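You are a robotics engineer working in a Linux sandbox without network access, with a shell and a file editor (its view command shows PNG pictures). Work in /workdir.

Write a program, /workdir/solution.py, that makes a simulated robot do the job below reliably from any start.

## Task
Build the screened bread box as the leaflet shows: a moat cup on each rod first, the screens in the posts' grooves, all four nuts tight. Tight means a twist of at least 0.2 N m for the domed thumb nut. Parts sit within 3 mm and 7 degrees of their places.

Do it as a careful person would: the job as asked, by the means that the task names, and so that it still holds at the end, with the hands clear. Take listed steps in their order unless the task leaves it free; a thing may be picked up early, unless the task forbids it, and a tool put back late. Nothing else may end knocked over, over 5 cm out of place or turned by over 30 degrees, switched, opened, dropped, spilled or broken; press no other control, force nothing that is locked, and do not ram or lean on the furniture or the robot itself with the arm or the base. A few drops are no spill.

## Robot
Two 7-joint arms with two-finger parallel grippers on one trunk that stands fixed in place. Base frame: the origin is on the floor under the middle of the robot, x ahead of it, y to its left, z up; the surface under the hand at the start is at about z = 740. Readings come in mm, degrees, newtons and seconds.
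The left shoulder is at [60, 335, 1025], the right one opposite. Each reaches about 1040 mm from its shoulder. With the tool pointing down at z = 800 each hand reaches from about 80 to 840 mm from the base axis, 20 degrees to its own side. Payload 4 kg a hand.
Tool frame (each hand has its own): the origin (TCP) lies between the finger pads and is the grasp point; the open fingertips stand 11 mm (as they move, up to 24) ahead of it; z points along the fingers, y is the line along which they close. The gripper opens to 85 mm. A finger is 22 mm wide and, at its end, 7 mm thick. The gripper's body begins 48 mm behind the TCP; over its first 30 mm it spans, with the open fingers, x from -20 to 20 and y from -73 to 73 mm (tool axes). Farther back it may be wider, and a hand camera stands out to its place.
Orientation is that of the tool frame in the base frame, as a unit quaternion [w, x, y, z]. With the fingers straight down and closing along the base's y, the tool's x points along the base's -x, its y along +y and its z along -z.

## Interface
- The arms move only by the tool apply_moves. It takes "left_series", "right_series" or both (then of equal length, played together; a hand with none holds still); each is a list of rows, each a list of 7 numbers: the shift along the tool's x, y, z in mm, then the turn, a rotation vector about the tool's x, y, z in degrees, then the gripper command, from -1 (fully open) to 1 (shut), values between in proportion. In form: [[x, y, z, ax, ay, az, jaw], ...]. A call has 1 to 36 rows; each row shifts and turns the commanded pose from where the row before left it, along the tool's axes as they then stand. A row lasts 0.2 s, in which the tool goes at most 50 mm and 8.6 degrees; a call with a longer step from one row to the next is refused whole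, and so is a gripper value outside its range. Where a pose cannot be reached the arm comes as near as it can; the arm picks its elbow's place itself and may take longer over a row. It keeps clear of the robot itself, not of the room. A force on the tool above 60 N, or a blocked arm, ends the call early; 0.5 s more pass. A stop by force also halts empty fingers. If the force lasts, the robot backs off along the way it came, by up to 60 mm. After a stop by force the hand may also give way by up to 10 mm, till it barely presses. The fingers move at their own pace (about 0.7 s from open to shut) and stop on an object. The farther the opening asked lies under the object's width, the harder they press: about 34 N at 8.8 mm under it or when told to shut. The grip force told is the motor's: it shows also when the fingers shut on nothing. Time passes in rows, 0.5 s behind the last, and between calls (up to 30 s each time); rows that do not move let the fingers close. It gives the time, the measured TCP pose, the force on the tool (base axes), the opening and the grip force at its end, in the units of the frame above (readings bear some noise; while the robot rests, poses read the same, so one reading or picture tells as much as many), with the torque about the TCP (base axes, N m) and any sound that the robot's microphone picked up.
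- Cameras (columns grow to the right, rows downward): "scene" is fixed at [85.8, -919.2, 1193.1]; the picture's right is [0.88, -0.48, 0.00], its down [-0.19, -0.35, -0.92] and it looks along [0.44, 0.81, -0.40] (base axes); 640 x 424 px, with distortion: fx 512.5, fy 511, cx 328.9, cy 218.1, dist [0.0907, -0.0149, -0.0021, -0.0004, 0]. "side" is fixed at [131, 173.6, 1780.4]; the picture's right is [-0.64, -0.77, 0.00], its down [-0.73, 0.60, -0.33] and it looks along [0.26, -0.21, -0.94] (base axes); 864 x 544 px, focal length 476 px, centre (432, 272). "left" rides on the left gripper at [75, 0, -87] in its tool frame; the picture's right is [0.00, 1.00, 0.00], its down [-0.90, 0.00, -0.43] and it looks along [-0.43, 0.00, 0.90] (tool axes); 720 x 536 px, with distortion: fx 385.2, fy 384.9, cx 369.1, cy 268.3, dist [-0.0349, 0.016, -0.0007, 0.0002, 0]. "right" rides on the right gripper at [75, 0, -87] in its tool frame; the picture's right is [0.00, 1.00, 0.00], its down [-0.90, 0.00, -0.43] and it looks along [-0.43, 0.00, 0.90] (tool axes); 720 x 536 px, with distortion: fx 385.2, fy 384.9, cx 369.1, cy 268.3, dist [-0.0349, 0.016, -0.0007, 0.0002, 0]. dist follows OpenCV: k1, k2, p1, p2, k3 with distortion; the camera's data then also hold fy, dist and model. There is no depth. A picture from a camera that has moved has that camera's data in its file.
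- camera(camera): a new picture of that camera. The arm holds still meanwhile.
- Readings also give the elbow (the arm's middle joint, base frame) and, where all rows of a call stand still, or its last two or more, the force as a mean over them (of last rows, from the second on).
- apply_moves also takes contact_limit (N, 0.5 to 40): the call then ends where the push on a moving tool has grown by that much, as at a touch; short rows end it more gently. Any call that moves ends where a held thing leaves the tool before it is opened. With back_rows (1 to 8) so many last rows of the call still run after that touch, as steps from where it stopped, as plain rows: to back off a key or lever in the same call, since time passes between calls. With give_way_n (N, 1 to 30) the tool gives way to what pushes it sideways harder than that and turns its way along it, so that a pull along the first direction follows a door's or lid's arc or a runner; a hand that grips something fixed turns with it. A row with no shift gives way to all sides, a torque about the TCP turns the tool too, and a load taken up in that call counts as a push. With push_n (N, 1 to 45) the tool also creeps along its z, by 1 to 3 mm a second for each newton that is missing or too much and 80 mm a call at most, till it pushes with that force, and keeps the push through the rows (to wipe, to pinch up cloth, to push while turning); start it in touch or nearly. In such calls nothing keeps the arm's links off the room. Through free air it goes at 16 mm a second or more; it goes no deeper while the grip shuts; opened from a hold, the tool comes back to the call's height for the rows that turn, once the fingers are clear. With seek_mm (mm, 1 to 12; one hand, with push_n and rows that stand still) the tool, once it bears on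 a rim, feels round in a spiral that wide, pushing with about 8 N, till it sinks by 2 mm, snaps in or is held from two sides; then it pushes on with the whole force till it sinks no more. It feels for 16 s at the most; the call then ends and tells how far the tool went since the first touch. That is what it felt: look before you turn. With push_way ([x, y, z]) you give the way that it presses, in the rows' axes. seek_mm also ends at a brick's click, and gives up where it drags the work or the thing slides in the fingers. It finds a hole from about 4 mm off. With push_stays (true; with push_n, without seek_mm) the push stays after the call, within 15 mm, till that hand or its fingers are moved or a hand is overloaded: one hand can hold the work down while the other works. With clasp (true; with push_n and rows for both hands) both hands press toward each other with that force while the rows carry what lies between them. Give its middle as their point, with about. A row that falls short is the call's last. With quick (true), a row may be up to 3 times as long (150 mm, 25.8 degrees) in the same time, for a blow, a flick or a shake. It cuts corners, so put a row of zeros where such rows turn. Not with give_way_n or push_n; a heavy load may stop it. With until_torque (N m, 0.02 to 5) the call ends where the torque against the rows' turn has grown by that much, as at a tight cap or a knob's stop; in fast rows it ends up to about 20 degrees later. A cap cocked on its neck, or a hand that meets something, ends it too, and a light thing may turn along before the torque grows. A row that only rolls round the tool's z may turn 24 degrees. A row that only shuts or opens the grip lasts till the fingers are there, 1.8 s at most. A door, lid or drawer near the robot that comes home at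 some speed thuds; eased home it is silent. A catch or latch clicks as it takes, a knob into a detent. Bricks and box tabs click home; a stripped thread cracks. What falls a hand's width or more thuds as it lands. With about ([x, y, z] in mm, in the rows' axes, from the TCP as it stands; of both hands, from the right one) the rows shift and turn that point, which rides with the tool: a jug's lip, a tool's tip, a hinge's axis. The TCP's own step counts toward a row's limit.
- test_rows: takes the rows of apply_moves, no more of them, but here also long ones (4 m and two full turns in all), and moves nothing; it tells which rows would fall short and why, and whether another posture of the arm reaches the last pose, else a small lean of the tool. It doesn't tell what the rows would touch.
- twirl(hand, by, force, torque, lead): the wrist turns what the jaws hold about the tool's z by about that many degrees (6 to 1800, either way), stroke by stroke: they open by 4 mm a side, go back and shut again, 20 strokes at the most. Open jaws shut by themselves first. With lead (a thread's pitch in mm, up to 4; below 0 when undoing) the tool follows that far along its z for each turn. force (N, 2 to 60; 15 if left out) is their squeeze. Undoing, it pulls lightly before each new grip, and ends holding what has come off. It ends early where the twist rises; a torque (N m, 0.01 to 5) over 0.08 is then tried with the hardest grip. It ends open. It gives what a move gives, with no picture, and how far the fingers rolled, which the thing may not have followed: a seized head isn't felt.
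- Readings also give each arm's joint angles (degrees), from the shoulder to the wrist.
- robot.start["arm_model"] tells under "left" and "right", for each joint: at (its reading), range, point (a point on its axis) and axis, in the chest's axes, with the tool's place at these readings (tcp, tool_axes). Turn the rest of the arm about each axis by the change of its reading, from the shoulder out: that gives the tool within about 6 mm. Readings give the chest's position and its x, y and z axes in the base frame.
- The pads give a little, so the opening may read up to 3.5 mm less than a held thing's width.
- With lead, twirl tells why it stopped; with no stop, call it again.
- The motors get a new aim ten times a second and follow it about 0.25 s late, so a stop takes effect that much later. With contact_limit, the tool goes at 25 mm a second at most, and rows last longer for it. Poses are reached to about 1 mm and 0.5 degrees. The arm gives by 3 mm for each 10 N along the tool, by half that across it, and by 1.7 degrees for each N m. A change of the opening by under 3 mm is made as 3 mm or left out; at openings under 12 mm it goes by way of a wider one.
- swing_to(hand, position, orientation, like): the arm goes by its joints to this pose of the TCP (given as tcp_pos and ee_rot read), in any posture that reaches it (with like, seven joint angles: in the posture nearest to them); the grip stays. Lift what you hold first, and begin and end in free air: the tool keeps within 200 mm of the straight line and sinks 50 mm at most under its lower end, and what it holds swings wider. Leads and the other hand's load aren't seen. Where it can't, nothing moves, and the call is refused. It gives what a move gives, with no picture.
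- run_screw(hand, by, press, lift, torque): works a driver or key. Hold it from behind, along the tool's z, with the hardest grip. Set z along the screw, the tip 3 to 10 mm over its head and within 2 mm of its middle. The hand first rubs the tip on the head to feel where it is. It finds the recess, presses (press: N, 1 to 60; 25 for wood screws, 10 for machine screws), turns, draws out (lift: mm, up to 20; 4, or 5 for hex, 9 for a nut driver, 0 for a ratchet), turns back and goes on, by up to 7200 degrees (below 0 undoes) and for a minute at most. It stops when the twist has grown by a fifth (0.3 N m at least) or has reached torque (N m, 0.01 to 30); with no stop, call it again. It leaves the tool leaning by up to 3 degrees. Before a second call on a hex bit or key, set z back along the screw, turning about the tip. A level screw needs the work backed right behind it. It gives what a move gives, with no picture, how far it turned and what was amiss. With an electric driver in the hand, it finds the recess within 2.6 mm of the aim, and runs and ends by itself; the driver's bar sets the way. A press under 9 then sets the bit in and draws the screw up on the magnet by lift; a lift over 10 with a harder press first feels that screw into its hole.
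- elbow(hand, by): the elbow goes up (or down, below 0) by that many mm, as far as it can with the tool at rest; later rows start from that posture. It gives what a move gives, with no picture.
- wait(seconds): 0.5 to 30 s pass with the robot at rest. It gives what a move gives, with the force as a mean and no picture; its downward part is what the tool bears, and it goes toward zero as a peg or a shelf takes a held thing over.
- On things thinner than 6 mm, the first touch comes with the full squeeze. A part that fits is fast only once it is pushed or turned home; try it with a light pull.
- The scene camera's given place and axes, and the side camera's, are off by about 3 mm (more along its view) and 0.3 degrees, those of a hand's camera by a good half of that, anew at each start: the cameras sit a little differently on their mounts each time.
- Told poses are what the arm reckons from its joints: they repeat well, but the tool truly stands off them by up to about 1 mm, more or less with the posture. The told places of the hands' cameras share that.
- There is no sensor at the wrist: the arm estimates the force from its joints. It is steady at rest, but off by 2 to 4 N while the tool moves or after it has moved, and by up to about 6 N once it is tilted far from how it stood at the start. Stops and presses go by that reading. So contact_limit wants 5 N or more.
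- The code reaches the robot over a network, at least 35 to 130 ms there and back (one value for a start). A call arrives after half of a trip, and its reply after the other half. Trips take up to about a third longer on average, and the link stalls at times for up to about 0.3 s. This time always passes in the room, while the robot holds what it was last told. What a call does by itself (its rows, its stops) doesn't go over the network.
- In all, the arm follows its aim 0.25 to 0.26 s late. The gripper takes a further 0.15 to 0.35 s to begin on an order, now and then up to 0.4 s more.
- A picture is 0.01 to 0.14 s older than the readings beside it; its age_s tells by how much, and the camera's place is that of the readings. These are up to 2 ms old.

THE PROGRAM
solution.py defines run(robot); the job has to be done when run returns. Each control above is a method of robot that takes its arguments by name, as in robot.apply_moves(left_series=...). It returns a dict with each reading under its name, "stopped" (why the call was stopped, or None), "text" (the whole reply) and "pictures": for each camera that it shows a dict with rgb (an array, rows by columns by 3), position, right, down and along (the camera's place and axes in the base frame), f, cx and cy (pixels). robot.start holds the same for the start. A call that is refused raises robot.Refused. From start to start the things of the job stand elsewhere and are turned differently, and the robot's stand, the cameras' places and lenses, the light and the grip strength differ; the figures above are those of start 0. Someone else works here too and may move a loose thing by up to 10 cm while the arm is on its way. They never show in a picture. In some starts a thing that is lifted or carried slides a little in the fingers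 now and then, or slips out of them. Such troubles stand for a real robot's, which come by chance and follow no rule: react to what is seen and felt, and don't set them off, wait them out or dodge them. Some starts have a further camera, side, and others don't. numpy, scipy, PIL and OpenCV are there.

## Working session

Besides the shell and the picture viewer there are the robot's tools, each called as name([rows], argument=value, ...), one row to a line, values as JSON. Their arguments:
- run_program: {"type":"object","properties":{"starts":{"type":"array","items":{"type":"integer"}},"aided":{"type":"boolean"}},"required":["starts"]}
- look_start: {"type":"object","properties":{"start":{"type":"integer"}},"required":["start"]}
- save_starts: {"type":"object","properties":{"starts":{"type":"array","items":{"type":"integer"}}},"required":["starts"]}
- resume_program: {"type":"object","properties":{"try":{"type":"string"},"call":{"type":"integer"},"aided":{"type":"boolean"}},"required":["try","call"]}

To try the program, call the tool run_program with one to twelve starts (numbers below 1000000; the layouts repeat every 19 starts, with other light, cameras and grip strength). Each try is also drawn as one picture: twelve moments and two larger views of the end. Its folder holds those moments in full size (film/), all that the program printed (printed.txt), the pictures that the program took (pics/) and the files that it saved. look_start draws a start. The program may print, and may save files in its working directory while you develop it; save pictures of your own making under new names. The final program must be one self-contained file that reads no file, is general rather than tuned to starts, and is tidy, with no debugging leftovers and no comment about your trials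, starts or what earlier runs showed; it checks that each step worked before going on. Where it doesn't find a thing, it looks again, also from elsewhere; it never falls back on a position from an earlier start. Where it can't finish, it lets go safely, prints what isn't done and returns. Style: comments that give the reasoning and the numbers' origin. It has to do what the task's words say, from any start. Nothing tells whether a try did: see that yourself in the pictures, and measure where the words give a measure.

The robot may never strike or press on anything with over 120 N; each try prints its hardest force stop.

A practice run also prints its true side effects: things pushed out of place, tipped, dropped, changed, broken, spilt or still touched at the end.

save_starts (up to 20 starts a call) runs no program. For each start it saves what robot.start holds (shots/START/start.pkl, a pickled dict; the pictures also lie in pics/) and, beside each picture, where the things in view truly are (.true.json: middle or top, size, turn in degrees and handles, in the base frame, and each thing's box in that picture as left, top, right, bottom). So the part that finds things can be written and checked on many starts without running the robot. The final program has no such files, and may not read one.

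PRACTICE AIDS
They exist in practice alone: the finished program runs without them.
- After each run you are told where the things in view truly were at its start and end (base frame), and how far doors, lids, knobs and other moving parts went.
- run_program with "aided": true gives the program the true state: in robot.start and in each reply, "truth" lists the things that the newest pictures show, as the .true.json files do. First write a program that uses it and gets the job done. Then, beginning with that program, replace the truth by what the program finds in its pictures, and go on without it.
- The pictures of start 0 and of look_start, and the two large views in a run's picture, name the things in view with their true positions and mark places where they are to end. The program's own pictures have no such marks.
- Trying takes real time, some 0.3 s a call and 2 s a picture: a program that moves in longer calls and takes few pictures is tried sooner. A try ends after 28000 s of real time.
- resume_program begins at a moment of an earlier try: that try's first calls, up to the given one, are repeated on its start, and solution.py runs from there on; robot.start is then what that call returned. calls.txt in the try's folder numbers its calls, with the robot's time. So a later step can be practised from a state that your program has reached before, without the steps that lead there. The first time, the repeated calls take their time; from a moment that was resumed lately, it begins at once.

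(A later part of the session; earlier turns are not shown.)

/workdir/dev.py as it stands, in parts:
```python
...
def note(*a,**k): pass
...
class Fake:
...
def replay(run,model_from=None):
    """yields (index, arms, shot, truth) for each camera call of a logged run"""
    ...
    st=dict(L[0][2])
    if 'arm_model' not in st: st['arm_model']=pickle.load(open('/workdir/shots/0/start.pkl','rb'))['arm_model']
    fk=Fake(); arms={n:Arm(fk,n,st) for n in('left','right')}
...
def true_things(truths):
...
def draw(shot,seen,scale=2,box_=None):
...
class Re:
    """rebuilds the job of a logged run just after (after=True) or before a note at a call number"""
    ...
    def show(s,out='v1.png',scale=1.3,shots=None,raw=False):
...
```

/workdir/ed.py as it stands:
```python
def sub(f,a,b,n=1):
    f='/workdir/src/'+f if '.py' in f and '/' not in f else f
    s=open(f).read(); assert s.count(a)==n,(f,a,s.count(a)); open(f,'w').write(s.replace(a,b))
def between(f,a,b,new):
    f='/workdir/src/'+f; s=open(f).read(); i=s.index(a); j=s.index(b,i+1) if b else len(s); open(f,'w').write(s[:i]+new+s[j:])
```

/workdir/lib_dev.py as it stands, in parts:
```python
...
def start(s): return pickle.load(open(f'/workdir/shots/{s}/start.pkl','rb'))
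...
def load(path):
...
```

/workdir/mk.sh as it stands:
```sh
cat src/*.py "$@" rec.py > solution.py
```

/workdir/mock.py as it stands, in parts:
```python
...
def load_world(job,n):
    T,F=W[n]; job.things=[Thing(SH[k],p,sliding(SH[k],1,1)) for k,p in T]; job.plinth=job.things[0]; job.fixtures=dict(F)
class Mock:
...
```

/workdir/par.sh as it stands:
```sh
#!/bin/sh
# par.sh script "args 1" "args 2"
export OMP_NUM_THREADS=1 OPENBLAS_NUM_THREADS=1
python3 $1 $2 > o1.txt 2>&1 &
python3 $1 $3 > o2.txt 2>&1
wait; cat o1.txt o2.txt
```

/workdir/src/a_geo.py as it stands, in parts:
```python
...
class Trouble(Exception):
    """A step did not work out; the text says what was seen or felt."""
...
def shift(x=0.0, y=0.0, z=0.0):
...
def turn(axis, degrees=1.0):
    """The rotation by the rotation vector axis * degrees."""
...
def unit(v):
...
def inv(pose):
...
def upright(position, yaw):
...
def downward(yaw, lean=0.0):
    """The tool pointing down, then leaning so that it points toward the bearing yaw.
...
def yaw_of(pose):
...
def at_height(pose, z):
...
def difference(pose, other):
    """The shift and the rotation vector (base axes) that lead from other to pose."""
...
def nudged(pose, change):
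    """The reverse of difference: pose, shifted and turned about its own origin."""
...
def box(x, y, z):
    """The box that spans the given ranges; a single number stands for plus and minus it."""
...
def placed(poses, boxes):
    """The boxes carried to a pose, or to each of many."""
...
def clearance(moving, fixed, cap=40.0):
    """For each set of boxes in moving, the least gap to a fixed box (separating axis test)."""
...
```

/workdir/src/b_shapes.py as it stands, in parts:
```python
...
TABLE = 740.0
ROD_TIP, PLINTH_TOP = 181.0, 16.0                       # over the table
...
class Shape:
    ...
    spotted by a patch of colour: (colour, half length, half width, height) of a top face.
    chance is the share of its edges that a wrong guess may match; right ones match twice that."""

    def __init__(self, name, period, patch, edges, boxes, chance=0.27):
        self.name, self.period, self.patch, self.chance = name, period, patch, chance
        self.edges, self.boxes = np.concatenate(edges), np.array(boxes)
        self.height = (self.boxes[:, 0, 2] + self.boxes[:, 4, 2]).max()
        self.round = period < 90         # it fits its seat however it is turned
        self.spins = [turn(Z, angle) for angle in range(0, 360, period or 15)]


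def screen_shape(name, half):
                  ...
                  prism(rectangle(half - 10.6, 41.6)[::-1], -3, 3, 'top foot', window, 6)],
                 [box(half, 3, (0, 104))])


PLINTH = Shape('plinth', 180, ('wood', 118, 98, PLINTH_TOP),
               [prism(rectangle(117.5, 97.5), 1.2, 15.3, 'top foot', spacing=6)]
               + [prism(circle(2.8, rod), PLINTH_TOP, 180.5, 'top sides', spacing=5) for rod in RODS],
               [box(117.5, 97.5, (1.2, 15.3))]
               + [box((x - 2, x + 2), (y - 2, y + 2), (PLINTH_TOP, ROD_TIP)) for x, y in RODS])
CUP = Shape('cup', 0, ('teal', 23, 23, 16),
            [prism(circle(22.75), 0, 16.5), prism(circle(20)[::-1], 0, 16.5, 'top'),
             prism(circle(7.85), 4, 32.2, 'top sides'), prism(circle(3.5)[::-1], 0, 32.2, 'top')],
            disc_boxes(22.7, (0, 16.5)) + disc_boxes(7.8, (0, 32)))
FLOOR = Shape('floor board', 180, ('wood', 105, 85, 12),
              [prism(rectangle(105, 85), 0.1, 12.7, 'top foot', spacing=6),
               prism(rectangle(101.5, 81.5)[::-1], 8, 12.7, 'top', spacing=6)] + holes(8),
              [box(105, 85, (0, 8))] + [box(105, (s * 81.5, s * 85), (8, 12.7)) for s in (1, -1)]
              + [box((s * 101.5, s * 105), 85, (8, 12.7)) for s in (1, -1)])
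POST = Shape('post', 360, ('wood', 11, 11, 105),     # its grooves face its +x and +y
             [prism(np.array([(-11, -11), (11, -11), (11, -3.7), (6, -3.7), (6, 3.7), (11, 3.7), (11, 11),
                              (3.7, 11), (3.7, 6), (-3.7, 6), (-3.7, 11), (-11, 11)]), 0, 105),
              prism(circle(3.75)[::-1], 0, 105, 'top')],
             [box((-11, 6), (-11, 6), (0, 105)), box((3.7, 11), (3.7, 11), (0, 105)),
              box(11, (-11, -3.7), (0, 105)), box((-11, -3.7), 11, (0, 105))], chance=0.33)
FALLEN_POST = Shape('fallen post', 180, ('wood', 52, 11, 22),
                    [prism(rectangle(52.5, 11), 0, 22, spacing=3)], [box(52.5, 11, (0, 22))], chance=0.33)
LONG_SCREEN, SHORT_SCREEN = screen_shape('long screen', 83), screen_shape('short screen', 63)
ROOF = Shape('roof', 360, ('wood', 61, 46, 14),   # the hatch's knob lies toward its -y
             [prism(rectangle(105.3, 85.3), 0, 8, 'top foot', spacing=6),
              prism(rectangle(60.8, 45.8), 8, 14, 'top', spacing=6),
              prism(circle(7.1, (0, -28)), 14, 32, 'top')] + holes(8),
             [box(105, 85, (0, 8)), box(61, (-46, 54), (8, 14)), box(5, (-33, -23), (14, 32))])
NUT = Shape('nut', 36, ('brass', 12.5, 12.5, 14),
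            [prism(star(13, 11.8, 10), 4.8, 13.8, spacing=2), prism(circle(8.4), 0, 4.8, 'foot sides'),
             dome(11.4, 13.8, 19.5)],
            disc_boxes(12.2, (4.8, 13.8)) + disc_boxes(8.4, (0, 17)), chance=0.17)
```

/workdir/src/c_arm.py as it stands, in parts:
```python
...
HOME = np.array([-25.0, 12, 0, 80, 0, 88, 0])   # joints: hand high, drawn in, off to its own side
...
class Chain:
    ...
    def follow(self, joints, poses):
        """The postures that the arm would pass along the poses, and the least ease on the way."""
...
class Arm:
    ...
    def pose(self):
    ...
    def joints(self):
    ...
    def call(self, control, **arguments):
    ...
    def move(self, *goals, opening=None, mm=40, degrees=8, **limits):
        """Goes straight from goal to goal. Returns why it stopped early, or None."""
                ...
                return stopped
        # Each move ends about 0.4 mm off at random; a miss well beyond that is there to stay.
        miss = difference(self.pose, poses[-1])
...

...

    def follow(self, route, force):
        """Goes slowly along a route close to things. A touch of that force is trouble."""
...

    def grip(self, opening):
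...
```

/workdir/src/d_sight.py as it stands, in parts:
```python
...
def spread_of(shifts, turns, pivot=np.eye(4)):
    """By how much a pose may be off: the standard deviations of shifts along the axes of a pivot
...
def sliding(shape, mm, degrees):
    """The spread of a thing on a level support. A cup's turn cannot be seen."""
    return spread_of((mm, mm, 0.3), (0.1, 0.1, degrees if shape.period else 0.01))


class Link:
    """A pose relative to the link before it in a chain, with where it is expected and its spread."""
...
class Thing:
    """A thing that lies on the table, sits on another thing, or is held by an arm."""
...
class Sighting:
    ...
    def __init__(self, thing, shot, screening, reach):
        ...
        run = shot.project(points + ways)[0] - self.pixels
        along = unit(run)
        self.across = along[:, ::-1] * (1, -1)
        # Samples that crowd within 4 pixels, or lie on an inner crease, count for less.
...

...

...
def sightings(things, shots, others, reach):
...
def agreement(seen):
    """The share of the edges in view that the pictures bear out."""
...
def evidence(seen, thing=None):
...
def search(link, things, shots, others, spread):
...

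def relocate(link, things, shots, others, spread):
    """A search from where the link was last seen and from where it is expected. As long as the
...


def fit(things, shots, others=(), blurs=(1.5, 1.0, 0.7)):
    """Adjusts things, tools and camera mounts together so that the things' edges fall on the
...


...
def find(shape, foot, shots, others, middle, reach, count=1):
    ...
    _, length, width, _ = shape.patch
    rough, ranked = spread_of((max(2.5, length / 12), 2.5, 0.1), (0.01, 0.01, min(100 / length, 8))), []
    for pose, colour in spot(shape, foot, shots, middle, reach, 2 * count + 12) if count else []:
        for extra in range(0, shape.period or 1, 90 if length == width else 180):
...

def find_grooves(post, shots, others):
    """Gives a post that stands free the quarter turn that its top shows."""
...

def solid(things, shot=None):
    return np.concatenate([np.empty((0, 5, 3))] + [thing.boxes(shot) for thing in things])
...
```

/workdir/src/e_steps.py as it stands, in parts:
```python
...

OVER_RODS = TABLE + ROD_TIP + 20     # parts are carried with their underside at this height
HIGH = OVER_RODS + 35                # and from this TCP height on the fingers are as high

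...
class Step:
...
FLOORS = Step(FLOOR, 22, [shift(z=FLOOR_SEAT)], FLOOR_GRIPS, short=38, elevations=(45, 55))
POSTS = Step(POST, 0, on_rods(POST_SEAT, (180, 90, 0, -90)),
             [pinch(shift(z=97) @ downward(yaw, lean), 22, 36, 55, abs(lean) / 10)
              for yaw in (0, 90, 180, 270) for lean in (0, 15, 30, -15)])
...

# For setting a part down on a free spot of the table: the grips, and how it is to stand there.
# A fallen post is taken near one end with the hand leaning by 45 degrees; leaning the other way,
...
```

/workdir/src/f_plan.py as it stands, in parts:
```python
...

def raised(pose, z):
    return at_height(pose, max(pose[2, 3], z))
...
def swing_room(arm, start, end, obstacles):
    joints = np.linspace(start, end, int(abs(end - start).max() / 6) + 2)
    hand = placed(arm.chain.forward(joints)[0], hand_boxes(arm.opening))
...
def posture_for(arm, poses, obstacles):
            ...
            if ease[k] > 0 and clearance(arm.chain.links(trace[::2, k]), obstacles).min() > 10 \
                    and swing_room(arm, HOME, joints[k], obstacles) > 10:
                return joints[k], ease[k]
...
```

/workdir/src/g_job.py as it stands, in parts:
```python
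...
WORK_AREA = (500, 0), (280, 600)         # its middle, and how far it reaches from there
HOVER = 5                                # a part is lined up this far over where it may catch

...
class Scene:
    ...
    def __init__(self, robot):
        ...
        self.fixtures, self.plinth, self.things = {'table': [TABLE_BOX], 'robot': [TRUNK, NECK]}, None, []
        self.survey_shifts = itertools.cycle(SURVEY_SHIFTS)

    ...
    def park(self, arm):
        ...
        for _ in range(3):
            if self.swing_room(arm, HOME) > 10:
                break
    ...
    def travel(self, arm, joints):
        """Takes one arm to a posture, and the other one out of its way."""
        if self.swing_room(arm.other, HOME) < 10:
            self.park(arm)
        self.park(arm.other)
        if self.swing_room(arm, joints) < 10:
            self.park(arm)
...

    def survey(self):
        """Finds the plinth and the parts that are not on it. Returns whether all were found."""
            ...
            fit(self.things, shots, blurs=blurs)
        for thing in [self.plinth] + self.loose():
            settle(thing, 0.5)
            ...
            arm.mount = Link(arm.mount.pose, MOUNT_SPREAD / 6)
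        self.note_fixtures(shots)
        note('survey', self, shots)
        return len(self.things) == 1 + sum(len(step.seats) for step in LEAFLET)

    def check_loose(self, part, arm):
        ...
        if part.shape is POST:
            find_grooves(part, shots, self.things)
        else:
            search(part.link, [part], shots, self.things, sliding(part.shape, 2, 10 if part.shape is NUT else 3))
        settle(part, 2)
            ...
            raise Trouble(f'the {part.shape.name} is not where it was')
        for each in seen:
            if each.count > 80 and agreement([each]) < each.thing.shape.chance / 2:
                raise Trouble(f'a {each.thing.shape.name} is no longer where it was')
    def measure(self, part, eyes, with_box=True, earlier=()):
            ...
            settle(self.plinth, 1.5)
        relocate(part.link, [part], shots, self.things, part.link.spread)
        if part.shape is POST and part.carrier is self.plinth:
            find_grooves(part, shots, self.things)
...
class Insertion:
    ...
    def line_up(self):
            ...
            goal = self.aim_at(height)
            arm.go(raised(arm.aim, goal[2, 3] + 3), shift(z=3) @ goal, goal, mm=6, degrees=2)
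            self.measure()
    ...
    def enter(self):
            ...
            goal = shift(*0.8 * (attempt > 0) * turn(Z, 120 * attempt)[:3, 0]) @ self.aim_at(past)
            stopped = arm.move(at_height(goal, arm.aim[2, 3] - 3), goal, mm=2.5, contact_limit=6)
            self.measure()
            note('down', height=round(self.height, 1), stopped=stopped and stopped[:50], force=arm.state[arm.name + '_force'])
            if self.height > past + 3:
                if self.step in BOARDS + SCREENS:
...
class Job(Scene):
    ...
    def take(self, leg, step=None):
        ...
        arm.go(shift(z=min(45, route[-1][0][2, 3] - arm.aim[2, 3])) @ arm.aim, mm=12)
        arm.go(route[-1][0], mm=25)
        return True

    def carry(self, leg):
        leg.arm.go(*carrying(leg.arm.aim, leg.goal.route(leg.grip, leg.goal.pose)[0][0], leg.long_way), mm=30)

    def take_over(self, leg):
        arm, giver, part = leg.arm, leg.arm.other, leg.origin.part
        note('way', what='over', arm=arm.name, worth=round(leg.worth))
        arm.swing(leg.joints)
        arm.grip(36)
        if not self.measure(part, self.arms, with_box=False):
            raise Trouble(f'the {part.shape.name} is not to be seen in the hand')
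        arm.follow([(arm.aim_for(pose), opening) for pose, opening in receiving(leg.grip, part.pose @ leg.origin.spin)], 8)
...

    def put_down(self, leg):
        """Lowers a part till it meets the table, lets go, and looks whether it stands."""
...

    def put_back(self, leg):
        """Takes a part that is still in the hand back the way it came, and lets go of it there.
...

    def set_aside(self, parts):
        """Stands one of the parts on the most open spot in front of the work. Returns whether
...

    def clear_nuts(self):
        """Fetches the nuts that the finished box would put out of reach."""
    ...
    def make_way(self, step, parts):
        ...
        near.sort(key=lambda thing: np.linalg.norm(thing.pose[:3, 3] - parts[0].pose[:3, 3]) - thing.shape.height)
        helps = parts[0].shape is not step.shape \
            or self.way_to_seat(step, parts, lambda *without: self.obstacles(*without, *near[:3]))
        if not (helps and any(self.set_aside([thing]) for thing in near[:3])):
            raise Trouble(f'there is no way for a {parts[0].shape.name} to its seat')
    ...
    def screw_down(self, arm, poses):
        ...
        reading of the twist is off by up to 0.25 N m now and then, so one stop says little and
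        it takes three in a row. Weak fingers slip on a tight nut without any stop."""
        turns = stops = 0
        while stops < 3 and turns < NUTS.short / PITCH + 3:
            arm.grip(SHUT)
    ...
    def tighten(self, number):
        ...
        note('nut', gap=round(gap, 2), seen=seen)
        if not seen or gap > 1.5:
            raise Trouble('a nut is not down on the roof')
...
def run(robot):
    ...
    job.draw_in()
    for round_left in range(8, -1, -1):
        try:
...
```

```bash
cd /workdir; rm -rf src_027; cp -r src src_027; cat > t.py <<'E'
from ed import *
# ---- arm: feedback only in free air
between('c_arm.py',"        # Each move ends about 0.4 mm off","    def follow(self, route, force)",'''        arrived = np.linalg.norm(difference(self.pose, poses[-1])) < 6
        self.aim = poses[-1] if arrived else self.pose
        return None

    def go(self, *goals, **options):
        """A move through free air, which has to arrive."""
        stopped = self.move(*goals, **options)
        miss = difference(self.pose, goals[-1])
        if stopped or np.linalg.norm(miss[:3]) > 6 or np.linalg.norm(miss[3:]) > 3:
            raise Trouble(f'the {self.name} hand did not arrive: {stopped or miss.round(1)}')
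        # Each move ends about 0.4 mm off at random; a miss well beyond that is there to stay.
        self.aim = nudged(goals[-1], miss * np.where(abs(miss) > 1.3, 1, 0.3))

''')
# ---- sight
sub('d_sight.py','''    """The spread of a thing on a level support. A cup's turn cannot be seen."""
    return spread_of((mm, mm, 0.3), (0.1, 0.1, degrees if shape.period else 0.01))''',
'''    """The spread of a thing on a level support. A cup's turn cannot be seen, and a fallen post
    may lie with one end on something."""
    rise, slope = (4, 5) if shape is FALLEN_POST else (0.3, 0.1)
    return spread_of((mm, mm, rise), (0.1, slope, degrees if shape.period else 0.01))''')
sub('d_sight.py',"        along = unit(run)\n","        along, self.pixels_per_mm = unit(run), np.linalg.norm(run, axis=1).max()\n")
between('d_sight.py',"def relocate(","def fit(",'''def relocate(link, things, shots, others, spread, guesses=()):
    """A search from where the link was last seen, from where it is expected, and from any further
    guesses. As long as the match is poor, it starts again from farther off."""
    starts = [link.pose, *guesses] + [link.expected] * int(np.linalg.norm(difference(link.pose, link.expected)) > 2)
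    jumps = np.random.default_rng(0).normal(size=(14, 6)) @ spread.T
    farther = [link.pose @ nudged(np.eye(4), jump * min(k / 3, 2.5)) for k, jump in enumerate(jumps, 1)]
    results = []
    for link.pose in starts + farther:
        search(link, things, shots, others, spread)
        seen = sightings(things, shots, others, 3)
        results.append((evidence(seen), agreement(seen), link.pose))
        _, match, link.pose = max(results, key=lambda result: result[0])
        if len(results) >= len(starts) and match > 0.45:
            return


''')
sub('d_sight.py',"    rough, ranked = spread_of((max(2.5, length / 12), 2.5, 0.1), (0.01, 0.01, min(100 / length, 8))), []\n",
 "    rough, ranked = sliding(shape, 2.5, min(100 / length, 8)), []\n    rough[0, 0] = max(2.5, length / 12)          # the patch tells least about the long way\n")
open('src/d_sight.py','a').write('''

def table_spots(shots, plinth):
    """Places in front of the work that have table top for 45 mm all round, small things apart."""
    x, y = plinth.pose[:2, 3]
    grid, shares = colour_map('table', TABLE, shots, (x - 150, y), (250, 440), 10)
    table = cv2.morphologyEx(np.pad(shares > 0.6, 9).astype(np.uint8), cv2.MORPH_CLOSE, np.ones((9, 9), np.uint8))
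    inner = cv2.erode(table, np.ones((9, 9), np.uint8))[9:-9, 9:-9] > 0
    return grid[inner & (grid[..., 0] < x)]
''')
# ---- steps
sub('e_steps.py','''OVER_RODS = TABLE + ROD_TIP + 20     # parts are carried with their underside at this height
HIGH = OVER_RODS + 35                # and from this TCP height on the fingers are as high''',
'''OVER_RODS = TABLE + ROD_TIP + 32     # parts are carried this high, so that they may slide in the fingers
HIGH = TABLE + ROD_TIP + 55          # from this TCP height on, the fingers pass well over the rods''')
sub('e_steps.py','''POSTS = Step(POST, 0, on_rods(POST_SEAT, (180, 90, 0, -90)),
             [pinch(shift(z=97) @ downward(yaw, lean), 22, 36, 55, abs(lean) / 10)''',
'''# A post is taken so deep that the tip of its rod ends 11 mm short of the gripper's body.
POSTS = Step(POST, 0, on_rods(POST_SEAT, (180, 90, 0, -90)),
             [pinch(shift(z=88) @ downward(yaw, lean), 22, 36, 64, abs(lean) / 10)''')
between('e_steps.py',"# For setting a part down on a free spot",None,'''
def lying_grip(along, yaw, lean, up_later):
    """A grip on a fallen post, with the lowest corner of the fingers 3 mm over the table."""
    hold = shift(along, 0, 3 + 11 * abs(np.sin(np.radians(lean)))) @ downward(yaw, lean) @ shift(z=-24)
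    return pinch(hold, 22, 32, 55, abs(along + 30) / 10, up_later)


# For setting a part down on a free spot of the table: the grips, and how the part is to rest there.
# A fallen post is stood up by a quarter turn of the hand. Where no hand can take it so, it is
# first laid down in the open.
STOOD_UP = shift(-11, 0, 52.5) @ turn(Y, 90)
SET_ASIDE = {
    CUP: [([pinch(shift(z=19 + abs(lean) / 6) @ downward(0, lean) @ shift(z=-24), 16, 30, 45, abs(lean) / 10)
            for lean in (0, 20, -20, -35)], np.eye(4))],
    NUT: [(NUTS.grips, np.eye(4))],
    POST: [(POSTS.grips, np.eye(4))],
    FALLEN_POST: [([lying_grip(along, *way, -X) for along in (-36, -12, 12)
                    for way in ((180, -45), (180, -30), (180, -60), (0, 20), (0, 35))], STOOD_UP),
                  ([lying_grip(along, 0, lean, Z) for along in (-42, -20, 0) for lean in (0, 25, -25)], np.eye(4))]}
''')
# ---- plan
sub('f_plan.py',"int(abs(end - start).max() / 6) + 2)","int(abs(end - start).max() / 2) + 2)")
sub('f_plan.py',"swing_room(arm, HOME, joints[k], obstacles) > 10","swing_room(arm, HOME, joints[k], obstacles) > SWING_GAP")
sub('f_plan.py',"def raised(pose, z):","SWING_GAP = 12       # the least room for a swing, whose path is known only roughly\n\n\ndef raised(pose, z):")
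# ---- job
sub('g_job.py',"self.swing_room(arm, HOME) > 10","self.swing_room(arm, HOME) > SWING_GAP")
sub('g_job.py',"self.swing_room(arm.other, HOME) < 10","self.swing_room(arm.other, HOME) < SWING_GAP")
sub('g_job.py',"self.swing_room(arm, joints) < 10","self.swing_room(arm, joints) < SWING_GAP")
sub('g_job.py',"        self.survey_shifts = itertools","        self.spots = None                # where there is table to set a part down on\n        self.survey_shifts = itertools")
sub('g_job.py',"        self.note_fixtures(shots)\n","        self.note_fixtures(shots)\n        self.spots = table_spots(shots, self.plinth)\n")
sub('g_job.py',"""        for each in seen:
            if each.count > 80 and agreement""","""        for each in seen:        # right before the lens, even half a mm would spoil the match
            if each.count > 80 and each.pixels_per_mm < 4 and agreement""")
sub('g_job.py',"        relocate(part.link, [part], shots, self.things, part.link.spread)\n",
"""        # A long part may have slid far down in the fingers, which its long edges do not show.
        sinks = np.arange(8, part.shape.height / 3, 8) if part.carrier in self.arms else []
        relocate(part.link, [part], shots, self.things, part.link.spread,
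                 [part.link.expected @ shift(z=-sink) for sink in sinks])
""")
sub('g_job.py',"shift(z=3) @ goal, goal, mm=6, degrees=2)","shift(z=3) @ goal, goal, mm=5, degrees=2, contact_limit=15)")
sub('g_job.py',"""            stopped = arm.move(at_height(goal, arm.aim[2, 3] - 3), goal, mm=2.5, contact_limit=6)
""","""            stopped = arm.move(at_height(goal, arm.aim[2, 3] - 3), goal, mm=2.5, contact_limit=6)
            if stopped:          # the reading of the force is rough enough to stop a free move
                stopped = arm.move(goal, mm=2.5, contact_limit=6)
""")
sub('g_job.py',"""        arm.go(route[-1][0], mm=25)
        return True

    def carry(self, leg):
        leg.arm.go(*carrying(leg.arm.aim, leg.goal.route(leg.grip, leg.goal.pose)[0][0], leg.long_way), mm=30)
""","""        arm.go(route[-1][0], mm=25)
        return True

    def carry(self, leg):
        \"\"\"Carries a part toward its goal, the higher the lower it is seen to hang in the fingers.\"\"\"
        arm, part = leg.arm, leg.origin.part
        if not self.measure(part, [arm], with_box=False):
            raise Trouble(f'the {part.shape.name} is not to be seen in the hand')
        sunk = shift(z=max((arm.link.pose @ part.link.expected - part.pose)[2, 3], 0))
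        note('sunk', mm=round(sunk[2, 3], 1))
        end = leg.goal.route(leg.grip, leg.goal.pose)[0][0]
        arm.go(*carrying(sunk @ arm.aim, sunk @ end, leg.long_way), mm=30)
""")
between('g_job.py',"    def put_down(self, leg):","    def put_back(",'''    def put_down(self, leg, rest):
        """Lowers a part till it meets the table, lets go, and looks whether it rests as meant."""
        arm, part = leg.arm, leg.origin.part
        if not self.measure(part, [arm], with_box=False):
            raise Trouble(f'the {part.shape.name} is not to be seen in the hand')
        slipped = leg.goal.pose @ inv(part.link.pose) @ inv(leg.goal.pose @ leg.grip.hold)
        route = [(slipped @ pose, opening) for pose, opening in leaving(leg.grip, leg.goal.pose)]
        arm.go(shift(z=35) @ route[0][0], mm=20)
        for _ in range(2):               # the reading of the force is rough enough to stop a free move
            if arm.aim[2, 3] > route[0][0][2, 3] + 1.5:
                arm.move(shift(z=-1.5) @ route[0][0], mm=2.5, contact_limit=6)
        arm.grip(route[0][1])
        part.shape = POST if rest is STOOD_UP else part.shape
        part.carrier, part.link = None, Link(leg.goal.pose @ inv(rest), sliding(part.shape, 2, 5))
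        arm.follow(route[1:-1], 12)
        self.check_loose(part, arm)
        arm.go(raised(arm.aim, HIGH))

''')
between('g_job.py',"    def set_aside(self, parts):","    def clear_nuts(",'''    def way_aside(self, parts, obstacles):
        """A leg that takes one of the parts to an open spot, and how it will rest there, or None."""
        around, spots = obstacles(), [shift(*spot) for spot in self.spots]
        costs = abs(self.spots[:, 1]) / 100 - clearance(placed(spots, [box(15, 15, (0, 100))]), around[1:], 100) / 10
        chosen = []
        for k in np.argsort(costs):      # the six most open ones that are well apart
            if len(chosen) < 6 and all(np.linalg.norm(self.spots[k] - self.spots[other]) > 70 for other in chosen):
                chosen.append(k)
        for grips, rest in SET_ASIDE.get(parts[0].shape, []):
            goals = [End(placing, spots[k] @ turn(Z, yaw) @ rest, around, cost=costs[k] - costs.min())
                     for k in chosen for yaw in range(0, 360, 45)]
            goals = [goal for goal in goals if clearance(placed([goal.pose], parts[0].shape.boxes), around[1:])[0] > 10]
            leg = plan_leg(self.arms, grips, self.origins(parts, obstacles), goals, self.doubts)
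            if leg:
                return leg, rest
        return None

    def set_aside(self, parts):
        """Returns whether there was a way to set one of the parts aside."""
        way = self.way_aside(parts, self.obstacles)
        if way and self.take(way[0]):
            self.carry(way[0])
            self.put_down(*way)
        return way is not None

''')
between('g_job.py',"        helps = parts[0].shape is not step.shape","        if not (helps",'''
        def cleared(*without):
            return self.obstacles(*without, *near[:3])

        helps = self.way_aside(parts, cleared) or parts[0].shape is step.shape and self.way_to_seat(step, parts, cleared)
''')
sub('g_job.py',"it takes three in a row.","it takes four in a row.")
sub('g_job.py',"while stops < 3 and","while stops < 4 and")
sub('g_job.py',"gap > 1.5:","gap > 2.5:")
sub('g_job.py',"range(8, -1, -1)","range(14, -1, -1)")
# parts that fell onto the work or a board
between('g_job.py',"    def survey(self):","        for thing in [self.plinth] + self.loose():",'''    def find_parts(self, step, foot, shots, middle, reach):
        shapes = [POST, FALLEN_POST] if step is POSTS else [step.shape]
        for shape in shapes:
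            missing = len(step.seats) - sum(thing.shape in shapes for thing in self.things)
            self.things += find(shape, foot, shots, self.things, middle, reach, missing)

    def survey(self):
        """Finds the plinth and the parts that are not fitted. Returns whether all were found."""
        shots = self.look_around()
        self.find_plinth(shots)
        self.things = self.built()
        # The big things come first: they tell how the cameras sit, and they hide small ones.
        for step in BOARDS:
            self.find_parts(step, step.foot, shots, *WORK_AREA)
        fit(self.things, shots, blurs=(4, 2.5, 1.5, 1))
        for step in *SCREENS, POSTS, CUPS, NUTS:
            self.find_parts(step, step.foot, shots, *WORK_AREA)
        # A small part that is not on the table may have dropped onto the plinth or a board.
        for support, step in itertools.product(list(self.things), (POSTS, CUPS, NUTS)):
            for level in LEVELS.get(support.shape, ()):
                self.find_parts(step, support.pose[2, 3] + level, shots, support.pose[:2, 3], 120)
        fit(self.things, shots, blurs=(1.5, 1))
''')
sub('g_job.py',"HOVER = 5 ","LEVELS = {PLINTH: [PLINTH_TOP], FLOOR: [8], ROOF: [8, 14]}   # the heights of their flat tops\nHOVER = 5 ")
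E
python3 t.py && cat > t2.py <<'E'
from dev import *
r=Re('027_start12',154); seen=r.show(scale=1.2)
for s in seen: print(s.thing.shape.name,s.count,round(agreement([s]),2),round(s.pixels_per_mm,1))
E
python3 t2.py; sh par.sh worlds.py "w1.pkl 027_start2 027_start4 027_start12 025_start0 025_start1 025_start3 025_start6 025_start9 023_start5 018_start26" "w2.pkl 027_start13 027_start14 027_start18 018_start27 018_start29 018_start30 019_start34 019_start35 019_start36"
```

```text
plinth 133 0.45 1.4
floor board 114 0.47 0.7
roof 157 0.72 3.4
long screen 132 0.59 0.7
post 198 0.71 2.2
post 241 0.71 1.6
post 91 0.1 4.7
post 113 0.76 2.9
cup 209 0.61 0.8
cup 62 0.64 1.1
cup 209 0.66 3.0
027_start2 2 True 39s plint:1 floor:1 roof:1 long :0,1 short:1,1 post:0,1,0,1 cup:1,1,1,1 nut:103,62,1,95
027_start4 4 True 42s plint:1 floor:2 roof:0 long :1,2 short:1,1 post:0,0,1,0 cup:1,1,1,1 nut:171,190,1,110
027_start12 12 True 40s plint:1 floor:1 roof:0 long :2,2 short:1,2 post:0,0,1,1 cup:1,1,0,0 nut:123,57,2,52
025_start0 0 True 41s plint:1 floor:1 roof:1 long :1,1 short:1,1 post:1,1,2,1 cup:1,2,2,2 nut:1,143,97,138
025_start1 1 True 38s plint:1 floor:0 roof:1 long :1,1 short:1,0 post:1,0,1,0 cup:0,1,1,0 nut:66,1,90,76
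025_start3 3 True 42s plint:1 floor:1 roof:1/180 long :1,1 short:1,1 post:1,1,1,1 cup:1,1,2,2 nut:66,1,54,85
025_start6 6 True 41s plint:1 floor:1 roof:1 long :1,1 short:1,0 post:1,1,1,1 cup:1,1,1,1 nut:236,155,1,103
025_start9 9 True 40s plint:1 floor:2 roof:1 long :2,2 short:2,1 post:2,1,1,2 cup:2,1,2,2 nut:67,145,67,2
023_start5 5 True 35s plint:0 floor:1 roof:1 long :1,12 short:0,0 post:1,0,1,1 cup:1,0,1,1 nut:1,161,240,136
018_start26 7 True 40s plint:1 floor:1 roof:1 long :1,2 short:1,1 post:1,1,1,0 cup:0,0,1,1 nut:74,85,59,1
027_start13 13 True 39s plint:0 floor:1 roof:1 long :1,1 short:1,1 post:1,1,1,0 cup:0,0,1,0 nut:97,1,170,267
027_start14 14 True 41s plint:1 floor:1 roof:0 long :1,1 short:1,1 post:0,1,0,0 cup:1,1,1,1 nut:1,59,163,98
027_start18 18 True 40s plint:1 floor:1 roof:1 long :1,1 short:1,0 post:1,1,1,1 cup:0,1,1,1 nut:342,518,209,1
018_start27 8 True 44s plint:1 floor:1 roof:1 long :1,1 short:1,0 post:1,1,1,1 cup:1,0,0,1 nut:176,69,1,72
018_start29 10 True 42s plint:2 floor:2 roof:1 long :2,2 short:2,2 post:1,2,1,1 cup:1,2,2,1 nut:117,165,2,253
018_start30 11 True 42s plint:1 floor:2 roof:0 long :2,2 short:1,1 post:1,1,1,1 cup:1,1,1,0 nut:356,53,1,117
019_start34 15 True 39s plint:1 floor:1 roof:2 long :1,2 short:2,3 post:2,1,1,1 cup:2,2,1,2 nut:110,60,224,2
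019_start35 16 True 45s plint:1 floor:1 roof:0 long :1,1 short:1,0 post:1,1,1,0 cup:0,0,0,0 nut:137,79,1,90
019_start36 17 True 40s plint:1 floor:2 roof:1 long :0,2 short:1,1 post:1,1,0,0 cup:0,1,1,1 nut:123,1,91,310
```

```bash
cd /workdir; cat > t2.py <<'E'
from dev import *
def surv(run):
    R=[]
    for r in replay(run):
        R.append(r)
        if len(R)==12: break
    arms=R[0][1]; T=true_things([t for r in R for t in r[3]])
    fk=Fake(); fk.start=pickle.load(open('shots/0/start.pkl','rb')); job=Job(fk); job.arms=[arms['left'],arms['right']]
    shots=[r[2] for r in R]; job.look_around=lambda:shots; job.survey(); return job,shots,T
run=sys.argv[1]; job,shots,T=surv(run)
if 'start3' in run:
    roof=job.loose(ROOF)[0]; print(yaw_of(roof.pose),[yaw_of(t.pose) for t in T if t.shape is ROOF], len(job.spots))
    p=roof.link.pose
    for e in (0,180):
        roof.link.pose=p@turn(Z,e); s=sightings([roof],shots,job.things,3); print(e,evidence(s),agreement(s))
    roof.link.pose=p
    s=sightings([roof],shots,job.things,3); b=max(s,key=lambda x:x.count); cv2.imwrite('v1.png',draw(b.shot,s,1.5))
else:
    for t in job.loose(LONG_SCREEN):
        s=sightings([t],shots,job.things,3); print(t.pose[:3,3],yaw_of(t.pose),evidence(s),agreement(s))
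    for t in T:
        if t.shape is LONG_SCREEN:
            s=sightings([t],shots,[x for x in job.things if x.shape is not LONG_SCREEN],3); print('true',t.pose[:3,3],yaw_of(t.pose),evidence(s),agreement(s))
E
sh par.sh t2.py 025_start3 023_start5; grep -h survey runs/025_start3/notes.txt | head -1 | cut -c1-200
```

```text
93.67354297293294 [np.float64(-86.0)] 763
0 424.0677268021319 0.6752295963143142
180 454.2773884398861 0.693211802167419
[378.6  323.83 746.43] 91.21679337597048 204.92362724137942 0.5941562403616973
[344.48 311.93 745.97] 91.43826699947923 151.9599537411495 0.6165865627019086
true [378. 325. 746.] -89.00000000000001 144.44698234940154 0.5012649376199194
true [344. 324. 746.] -89.00000000000001 142.79632376914864 0.5447812838736531
  31 p12 t71 c37 survey plint(572,-56,-91) floor(579,235,101) roof(591,-306,-86) long (426,271,91) long (392,270,91) short(358,270,91) short(323,269,91) post(425,-276,10) post(469,-278,-91) post(337,-
```

```bash
cd /workdir; cat > t.py <<'E'
from ed import *
between('d_sight.py',"def find_grooves(","def solid(",'''def tell_apart(thing, shots, others):
    """Of the poses in which a thing that stands free looks much the same, keeps the best match."""
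    start, ranked = thing.link.pose, []
    score = top_evidence if thing.shape is POST else evidence
    for change in thing.shape.lookalikes:
        thing.link.pose = start @ change
        search(thing.link, [thing], shots, others, sliding(thing.shape, 2, min(66 / thing.shape.patch[1], 10)))
        ranked.append((score(sightings([thing], shots, others, 3)), thing.link.pose))
    thing.link.pose = max(ranked, key=lambda entry: entry[0])[1]


''')
sub('b_shapes.py','''    chance is the share of its edges that a wrong guess may match; right ones match twice that."""

    def __init__(self, name, period, patch, edges, boxes, chance=0.27):
        self.name, self.period, self.patch, self.chance = name, period, patch, chance
''','''    chance is the share of its edges that a wrong guess may match; right ones match twice that.
    lookalikes are changes of its pose after which most of its edges still match."""

    def __init__(self, name, period, patch, edges, boxes, chance=0.27, lookalikes=()):
        self.name, self.period, self.patch, self.chance = name, period, patch, chance
        self.lookalikes = [np.eye(4), *lookalikes]
''')
sub('b_shapes.py',"                 [box(half, 3, (0, 104))])","                 [box(half, 3, (0, 104))], lookalikes=[shift(10.6), shift(-10.6)])   # by its frame's width")
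sub('b_shapes.py',"box((-11, -3.7), 11, (0, 105))], chance=0.33)","box((-11, -3.7), 11, (0, 105))],\n             chance=0.33, lookalikes=[turn(Z, angle) for angle in (90, 180, 270)])")
sub('b_shapes.py',"box(5, (-33, -23), (14, 32))])","box(5, (-33, -23), (14, 32))],\n             lookalikes=[turn(Z, 180)])")
sub('g_job.py',"            find_grooves(part, shots, self.things)\n        else:\n            search(part.link, [part], shots, self.things, sliding(part.shape, 2, 10 if","            tell_apart(part, shots, self.things)\n        else:\n            search(part.link, [part], shots, self.things, sliding(part.shape, 2, 10 if")
sub('g_job.py',"find_grooves(","tell_apart(")
sub('g_job.py',"""        fit(self.things, shots, blurs=(1.5, 1))
""","""        fit(self.things, shots, blurs=(1.5, 1))
        for thing in self.loose():
            tell_apart(thing, shots, self.things)
""")
E
python3 t.py; sh par.sh worlds.py "w1.pkl 027_start2 027_start4 027_start12 025_start0 025_start1 025_start3 025_start6 025_start9 023_start5 018_start26" "w2.pkl 027_start13 027_start14 027_start18 018_start27 018_start29 018_start30 019_start34 019_start35 019_start36"
```

```text
027_start2 2 True 50s plint:1 floor:1 roof:1 long :0,1 short:1,1 post:0,1,0,1 cup:1,1,1,1 nut:103,62,1,95
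027_start4 4 True 50s plint:1 floor:2 roof:0 long :1,2 short:1,1 post:0,0,1,0 cup:1,1,1,1 nut:171,190,1,110
027_start12 12 True 48s plint:1 floor:1 roof:0 long :2,2 short:1,2 post:0,0,1,1 cup:1,1,0,0 nut:123,57,2,52
025_start0 0 True 47s plint:1 floor:1 roof:1 long :1,1 short:1,1 post:1,1,2,1 cup:1,2,2,2 nut:1,143,97,138
025_start1 1 True 46s plint:1 floor:0 roof:1 long :1,1 short:1,0 post:1,1,1,0 cup:0,1,1,0 nut:66,1,90,76
025_start3 3 True 51s plint:1 floor:1 roof:1 long :1,1 short:1,0 post:1,1,1,1 cup:1,1,2,2 nut:66,1,54,84
025_start6 6 True 51s plint:1 floor:1 roof:1 long :1,1 short:1,0 post:1,1,1,1 cup:1,1,1,1 nut:236,155,1,103
025_start9 9 True 51s plint:1 floor:2 roof:2 long :3,2 short:2,1 post:2,1,1,2 cup:2,1,2,2 nut:67,145,67,2
023_start5 5 True 47s plint:0 floor:1 roof:1 long :1,1 short:1,1 post:1,0,1,1 cup:1,0,1,1 nut:1,161,240,136
018_start26 7 True 53s plint:1 floor:1 roof:1 long :1,2 short:1,1 post:1,1,1,0 cup:0,0,1,1 nut:74,85,59,1
027_start13 13 True 50s plint:0 floor:1 roof:1 long :0,1 short:1,2 post:1,1,1,0 cup:0,0,1,1 nut:97,1,170,267
027_start14 14 True 49s plint:1 floor:1 roof:0 long :1,1 short:1,1 post:0,1,0,0 cup:1,1,1,1 nut:1,59,163,98
027_start18 18 True 47s plint:1 floor:1 roof:1 long :1,1 short:1,1 post:1,1,1,1 cup:0,1,1,1 nut:342,518,209,1
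018_start27 8 True 53s plint:1 floor:1 roof:1 long :1,1 short:1,0 post:1,1,1,1 cup:1,0,0,1 nut:176,69,1,72
018_start29 10 True 54s plint:2 floor:2 roof:1 long :2,2 short:1,2 post:1,2,1,1 cup:1,2,2,1 nut:117,165,2,253
018_start30 11 True 49s plint:1 floor:2 roof:0 long :2,2 short:2,1 post:1,1,1,1 cup:1,1,1,0 nut:356,53,1,117
019_start34 15 True 49s plint:1 floor:1 roof:2 long :1,2 short:2,3 post:1,1,1,1 cup:2,2,1,2 nut:110,60,224,2
019_start35 16 True 52s plint:1 floor:1 roof:0 long :1,1 short:1,0 post:1,1,1,0 cup:1,0,0,0 nut:137,79,1,90
019_start36 17 True 54s plint:1 floor:2 roof:1 long :0,2 short:1,1 post:1,1,0,1 cup:0,1,1,1 nut:123,1,91,310
```

```bash
cd /workdir; cat > spots.py <<'E'
from dev import *
W={**pickle.load(open('w1.pkl','rb')),**pickle.load(open('w2.pkl','rb'))}; out={}
for run in "027_start2 027_start4 027_start12 025_start0 025_start1 025_start3 025_start6 025_start9 023_start5 018_start26 027_start13 027_start14 027_start18 018_start27 018_start29 018_start30 019_start34 019_start35 019_start36".split():
    R=[]
    for r in replay(run):
        R.append(r[2])
        if len(R)==12: break
    n=int(run.split('start')[1])%19; p=Thing(PLINTH,W[n][0][0][1],np.eye(6)); s=out[n]=table_spots(R,p)
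    print(n,len(s),s.min(0)[:2].round(),s.max(0)[:2].round(),p.pose[:2,3].round())
pickle.dump(out,open('spots.pkl','wb'))
E
python3 spots.py; python3 - <<'E'
import sys; sys.path.insert(0,'/workdir')
from ed import *
sub('/workdir/mock.py',"job.fixtures=dict(F)","job.fixtures=dict(F); job.spots=pickle.load(open('spots.pkl','rb'))[n]")
E
(timeout 570 sh par.sh mock.py "12 4 16 0" "13 9 18 1") 2>&1 | cut -c1-400
```

```text
2 567 [ 326. -406.] [446. 204.] [536.  -6.]
4 686 [ 375. -400.] [585. 180.] [615.   0.]
12 414 [ 482. -400.] [592. 390.] [662.  -0.]
0 585 [ 280. -441.] [400. 149.] [510. -41.]
1 651 [ 274. -489.] [424.  91.] [504. -89.]
3 752 [ 332. -456.] [472. 154.] [572. -56.]
6 652 [ 329. -440.] [479. 150.] [549. -40.]
9 518 [ 331. -406.] [471. 184.] [531.  -6.]
5 511 [ 281. -396.] [381. 214.] [481.   4.]
7 629 [ 332. -347.] [462. 443.] [572.  53.]
13 615 [ 326. -399.] [536. 191.] [546.   1.]
14 628 [ 326. -452.] [526. 138.] [556. -52.]
18 365 [ 274. -450.] [404. 150.] [434. -50.]
8 577 [ 375. -341.] [525. 229.] [605.  59.]
10 426 [ 334. -317.] [444. 473.] [534.  83.]
11 484 [ 274. -390.] [394. 400.] [474.  10.]
15 628 [ 281. -389.] [421. 191.] [511.  11.]
16 551 [ 381. -498.] [501.  92.] [601. -98.]
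17 584 [ 370. -398.] [520. 172.] [600.   2.]
12 t=2545 cpu=75 floorNone:l-8 over:r5 over:l0 postNone:r-4 roof0:r-16 strok0:r4 strok2:l0 strok1:r0 strok3:l4
4 t=2437 cpu=81 floorNone:l-9 over:r0 over:l-2 roofNone:r-11 over:l-6 strok0:r0 strok2:l4 strok1:l0 strok3:r2
16 t=2458 cpu=81 cupNone:r-15 floorNone:l-6 over:r-1 over:l2 roofNone:r-14 over:l-7 strok0:r0 strok2:r2 strok1:r0 strok3:r2
0 t=2361 cpu=55 floor0:l-11 roof0:r-23 strok0:r0 strok2:l0 strok1:r0 strok3:l0
13 t=2352 cpu=55 floor0:l-7 roof0:r-17 strok0:r2 strok2:l0 strok1:r0 strok3:l0
9 t=2350 cpu=55 floor0:l-8 roof0:r-20 strok0:r0 strok2:l0 strok1:r0 strok3:l0
18 t=2430 cpu=72 postNone:r-18 floorNone:l-15 over:r5 over:l-8 roof0:r-26 strok0:r0 strok2:l0 strok1:r0 strok3:l0
1 t=2328 cpu=53 floor0:l-8 roof0:r-19 strok0:r0 strok2:l0 strok1:r0 strok3:r0
```

```bash
cd /workdir; (timeout 575 sh par.sh mock.py "2 3 5 6 7 8" "10 11 14 15 17") 2>&1 | cut -c1-400
```

```text
2 t=2346 cpu=51 floor0:l-13 roof0:r-16 strok0:r0 strok2:l0 strok1:r0 strok3:l0
3 t=2326 cpu=51 floor0:l-5 roof0:r-22 strok0:r0 strok2:l0 strok1:r0 strok3:l2
5 t=2358 cpu=55 cupNone:l-12 floor0:l-11 roof0:r-20 strok0:r0 strok2:l0 strok1:r0 strok3:l2
6 t=2333 cpu=53 floor0:l-8 roof0:r-19 strok0:r0 strok2:l0 strok1:r0 strok3:l2
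7 t=2533 cpu=76 floorNone:l-13 over:r-1 over:l1 roofNone:r-13 over:l-7 strok0:r0 strok2:l2 strok1:l0 strok3:r2
8 t=2380 cpu=53 floor0:l-6 roof0:r-19 strok0:r2 strok2:l0 strok1:r0 strok3:l2
10 t=2424 cpu=70 floorNone:l-12 over:r-1 over:l-6 roofNone:r-13 over:l-9 strok0:l0 strok2:l0 strok1:l0 strok3:l2
11 t=2424 cpu=57 cupNone:l-11 nutNone:r-4 floor0:l-14 roof0:r-16 strok0:r0 strok2:l0 strok1:r0 strok3:l2
14 t=2500 cpu=67 cupNone:r-22 floorNone:l-13 over:r-4 roofNone:r-35 over:l-7 strok0:r0 strok2:r2 strok1:l0 strok3:r0
15 t=2386 cpu=55 cupNone:l-12 floor0:l-26 roof0:r-20 strok0:r0 strok2:l0 strok1:r0 strok3:l0
17 t=2369 cpu=60 floor0:l-11 postNone:l-8 roof0:r-14 strok0:r2 strok2:l0 strok1:r0 strok3:l2
```

```bash
cd /workdir; cat > fallen.py <<'E'
"""fallen.py layouts: topples one post in a random direction (as far as there is room) and lets the mock recover"""
from mock import *
from why import setup
def trial(n,seed):
    rng=np.random.default_rng(seed*100+n); job=setup(n,POSTS); r=job.arms[0].robot; r.job=job; r.thick=0; out=[]
    posts=job.loose(POST); rng.shuffle(posts); k=rng.integers(0,4)
    for j,p in enumerate(posts[:k]): p.carrier=job.plinth; p.link=Link(POSTS.seats[j],np.eye(6)); job.seated[POSTS][j]=p
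    p=posts[k]; foot=p.pose[:3,3]; job.things.remove(p); ob=job.obstacles()[1:]
    for _ in range(200):
        yaw=rng.uniform(0,360); pose=upright(foot+np.r_[rng.normal(size=2)*8,0],yaw)@shift(60)
        if clearance(placed([pose],FALLEN_POST.boxes),ob)[0]>-0.5 and pose[0,3]>job.spots[:,0].min()-20: break
    job.things.append(Thing(FALLEN_POST,pose,np.eye(6))); job.lost_at=foot
    def note(tag,*a,**k):
        if tag=='way': r.what=k['what']; out.append(f"{k['what'][:4]}{'' if k['seat'] is None else k['seat']}:{k['arm'][0]}{k['worth']}")
    dev.note=note; job.check_loose=lambda *a:True; job.measure=lambda *a,**k:True
    for a in job.arms: a.look=lambda:None
    take=job.take
    def take_(leg,*a): r.thick=leg.grip.width; r.part=leg.origin.part; return take(leg,*a)
    job.take=take_; t0=time.process_time()
    try:
        for _ in range(16):
            if len(job.seated[POSTS])<4: job.fit_part(POSTS)
    except Trouble as t: out.append(f'!!{t}')
    print(n,seed,'OK' if len(job.seated[POSTS])==4 else 'FAIL',pose[:2,3].round(),round(yaw),f'cpu={time.process_time()-t0:.0f}',*out,*dict.fromkeys(r.warn),flush=True)
for a in sys.argv[1:]: trial(*map(int,(a+':0').split(':')[:2]))
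E
(timeout 570 sh par.sh fallen.py "0 2 4 6 8 10 12" "1 3 5 7 9 11 13") 2>&1 | cut -c1-300; cat o1.txt o2.txt | wc -l
```

```text
0 0 OK [ 331. -185.] 218 cpu=7 post3:r-8 post1:l-21 fall:l-31 post2:r-28
2 0 OK [ 438. -351.] 293 cpu=8 post2:l-18 post3:l-11 fall:l-16 post1:l-10
4 0 OK [ 493. -376.] 289 cpu=6 fall:l-16 post3:l-18
6 0 OK [ 387. -413.] 133 cpu=9 post2:r-10 post1:r-12 fall:l-11 post3:l-11
8 0 OK [ 431. -195.] 115 cpu=8 fall:l-5 post3:l-12
10 0 OK [ 447. -109.] 268 cpu=11 post2:l-7 post3:l-11 post1:r-14 fall:r-27 fall:l-11 post0:r-22
12 0 OK [ 570. -182.] 83 cpu=10 fall:r-18 post:l-4 post3:l-41
1 0 OK [ 423. -330.] 298 cpu=10 post2:l-12 post1:l-13 post3:r-14 fall:l-20 post0:l-14
3 0 OK [ 377. -449.] 210 cpu=10 post3:l-8 post0:r-18 post1:l-9 fall:r-33 post2:l-10
5 0 OK [ 281. -125.] 186 cpu=2 fall:l-14 post3:l-21
7 0 OK [ 459. -395.] 279 cpu=7 fall:l-19 post3:l-13
9 0 OK [ 359. -213.] 217 cpu=6 post3:l-12 post2:r-20 fall:l-30 post1:r-23
11 0 OK [ 300. -222.] 217 cpu=9 post2:l-13 post1:l-15 fall:l-32 post:r-28 post3:l-22
13 0 OK [ 406. -101.] 292 cpu=6 fall:l-15 post3:l-11
14
```

```bash
cd /workdir; cat > exp/drop.py <<'E'

def run(robot):
    job=Job(robot); job.draw_in(); job.free_hands(); job.survey()
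    def drop(step,tilt,height):
        legs=job.way_to_seat(step,job.loose(step.shape),job.obstacles)
        if not legs or not job.take(legs[0],step): note('trouble',what='no take'); return
        arm=legs[0].arm; part=legs[0].origin.part
        job.measure(part,[arm],with_box=False)
        arm.go(at_height(part.pose,TABLE+height)@turn(X,tilt)@inv(part.link.pose),mm=15,degrees=4)
        arm.grip(legs[0].grip.width+(12 if tilt else 4)); arm.call('wait',seconds=1); note('dropped',what=step.shape.name,at=part.pose[:3,3].round())
        job.free_hands()
    def guarded(f,*a):
        try: f(*a)
        except Trouble as t: note('trouble',what=str(t)[:100]); job.free_hands()
    guarded(drop,POSTS,20,40); job.survey()
    for _ in range(3):
        if job.loose(FALLEN_POST): guarded(job.make_way,POSTS,job.loose(FALLEN_POST))
    guarded(drop,CUPS,0,150); guarded(drop,NUTS,0,150); guarded(drop,POSTS,0,120); job.survey()
    for _ in range(3):
        if job.loose(FALLEN_POST): guarded(job.make_way,POSTS,job.loose(FALLEN_POST))
    guarded(drop,LONG_SCREENS,0,110); job.survey()
E
sh mk.sh exp/drop.py; python3 -c "import solution"
```

```text
(no output)
```

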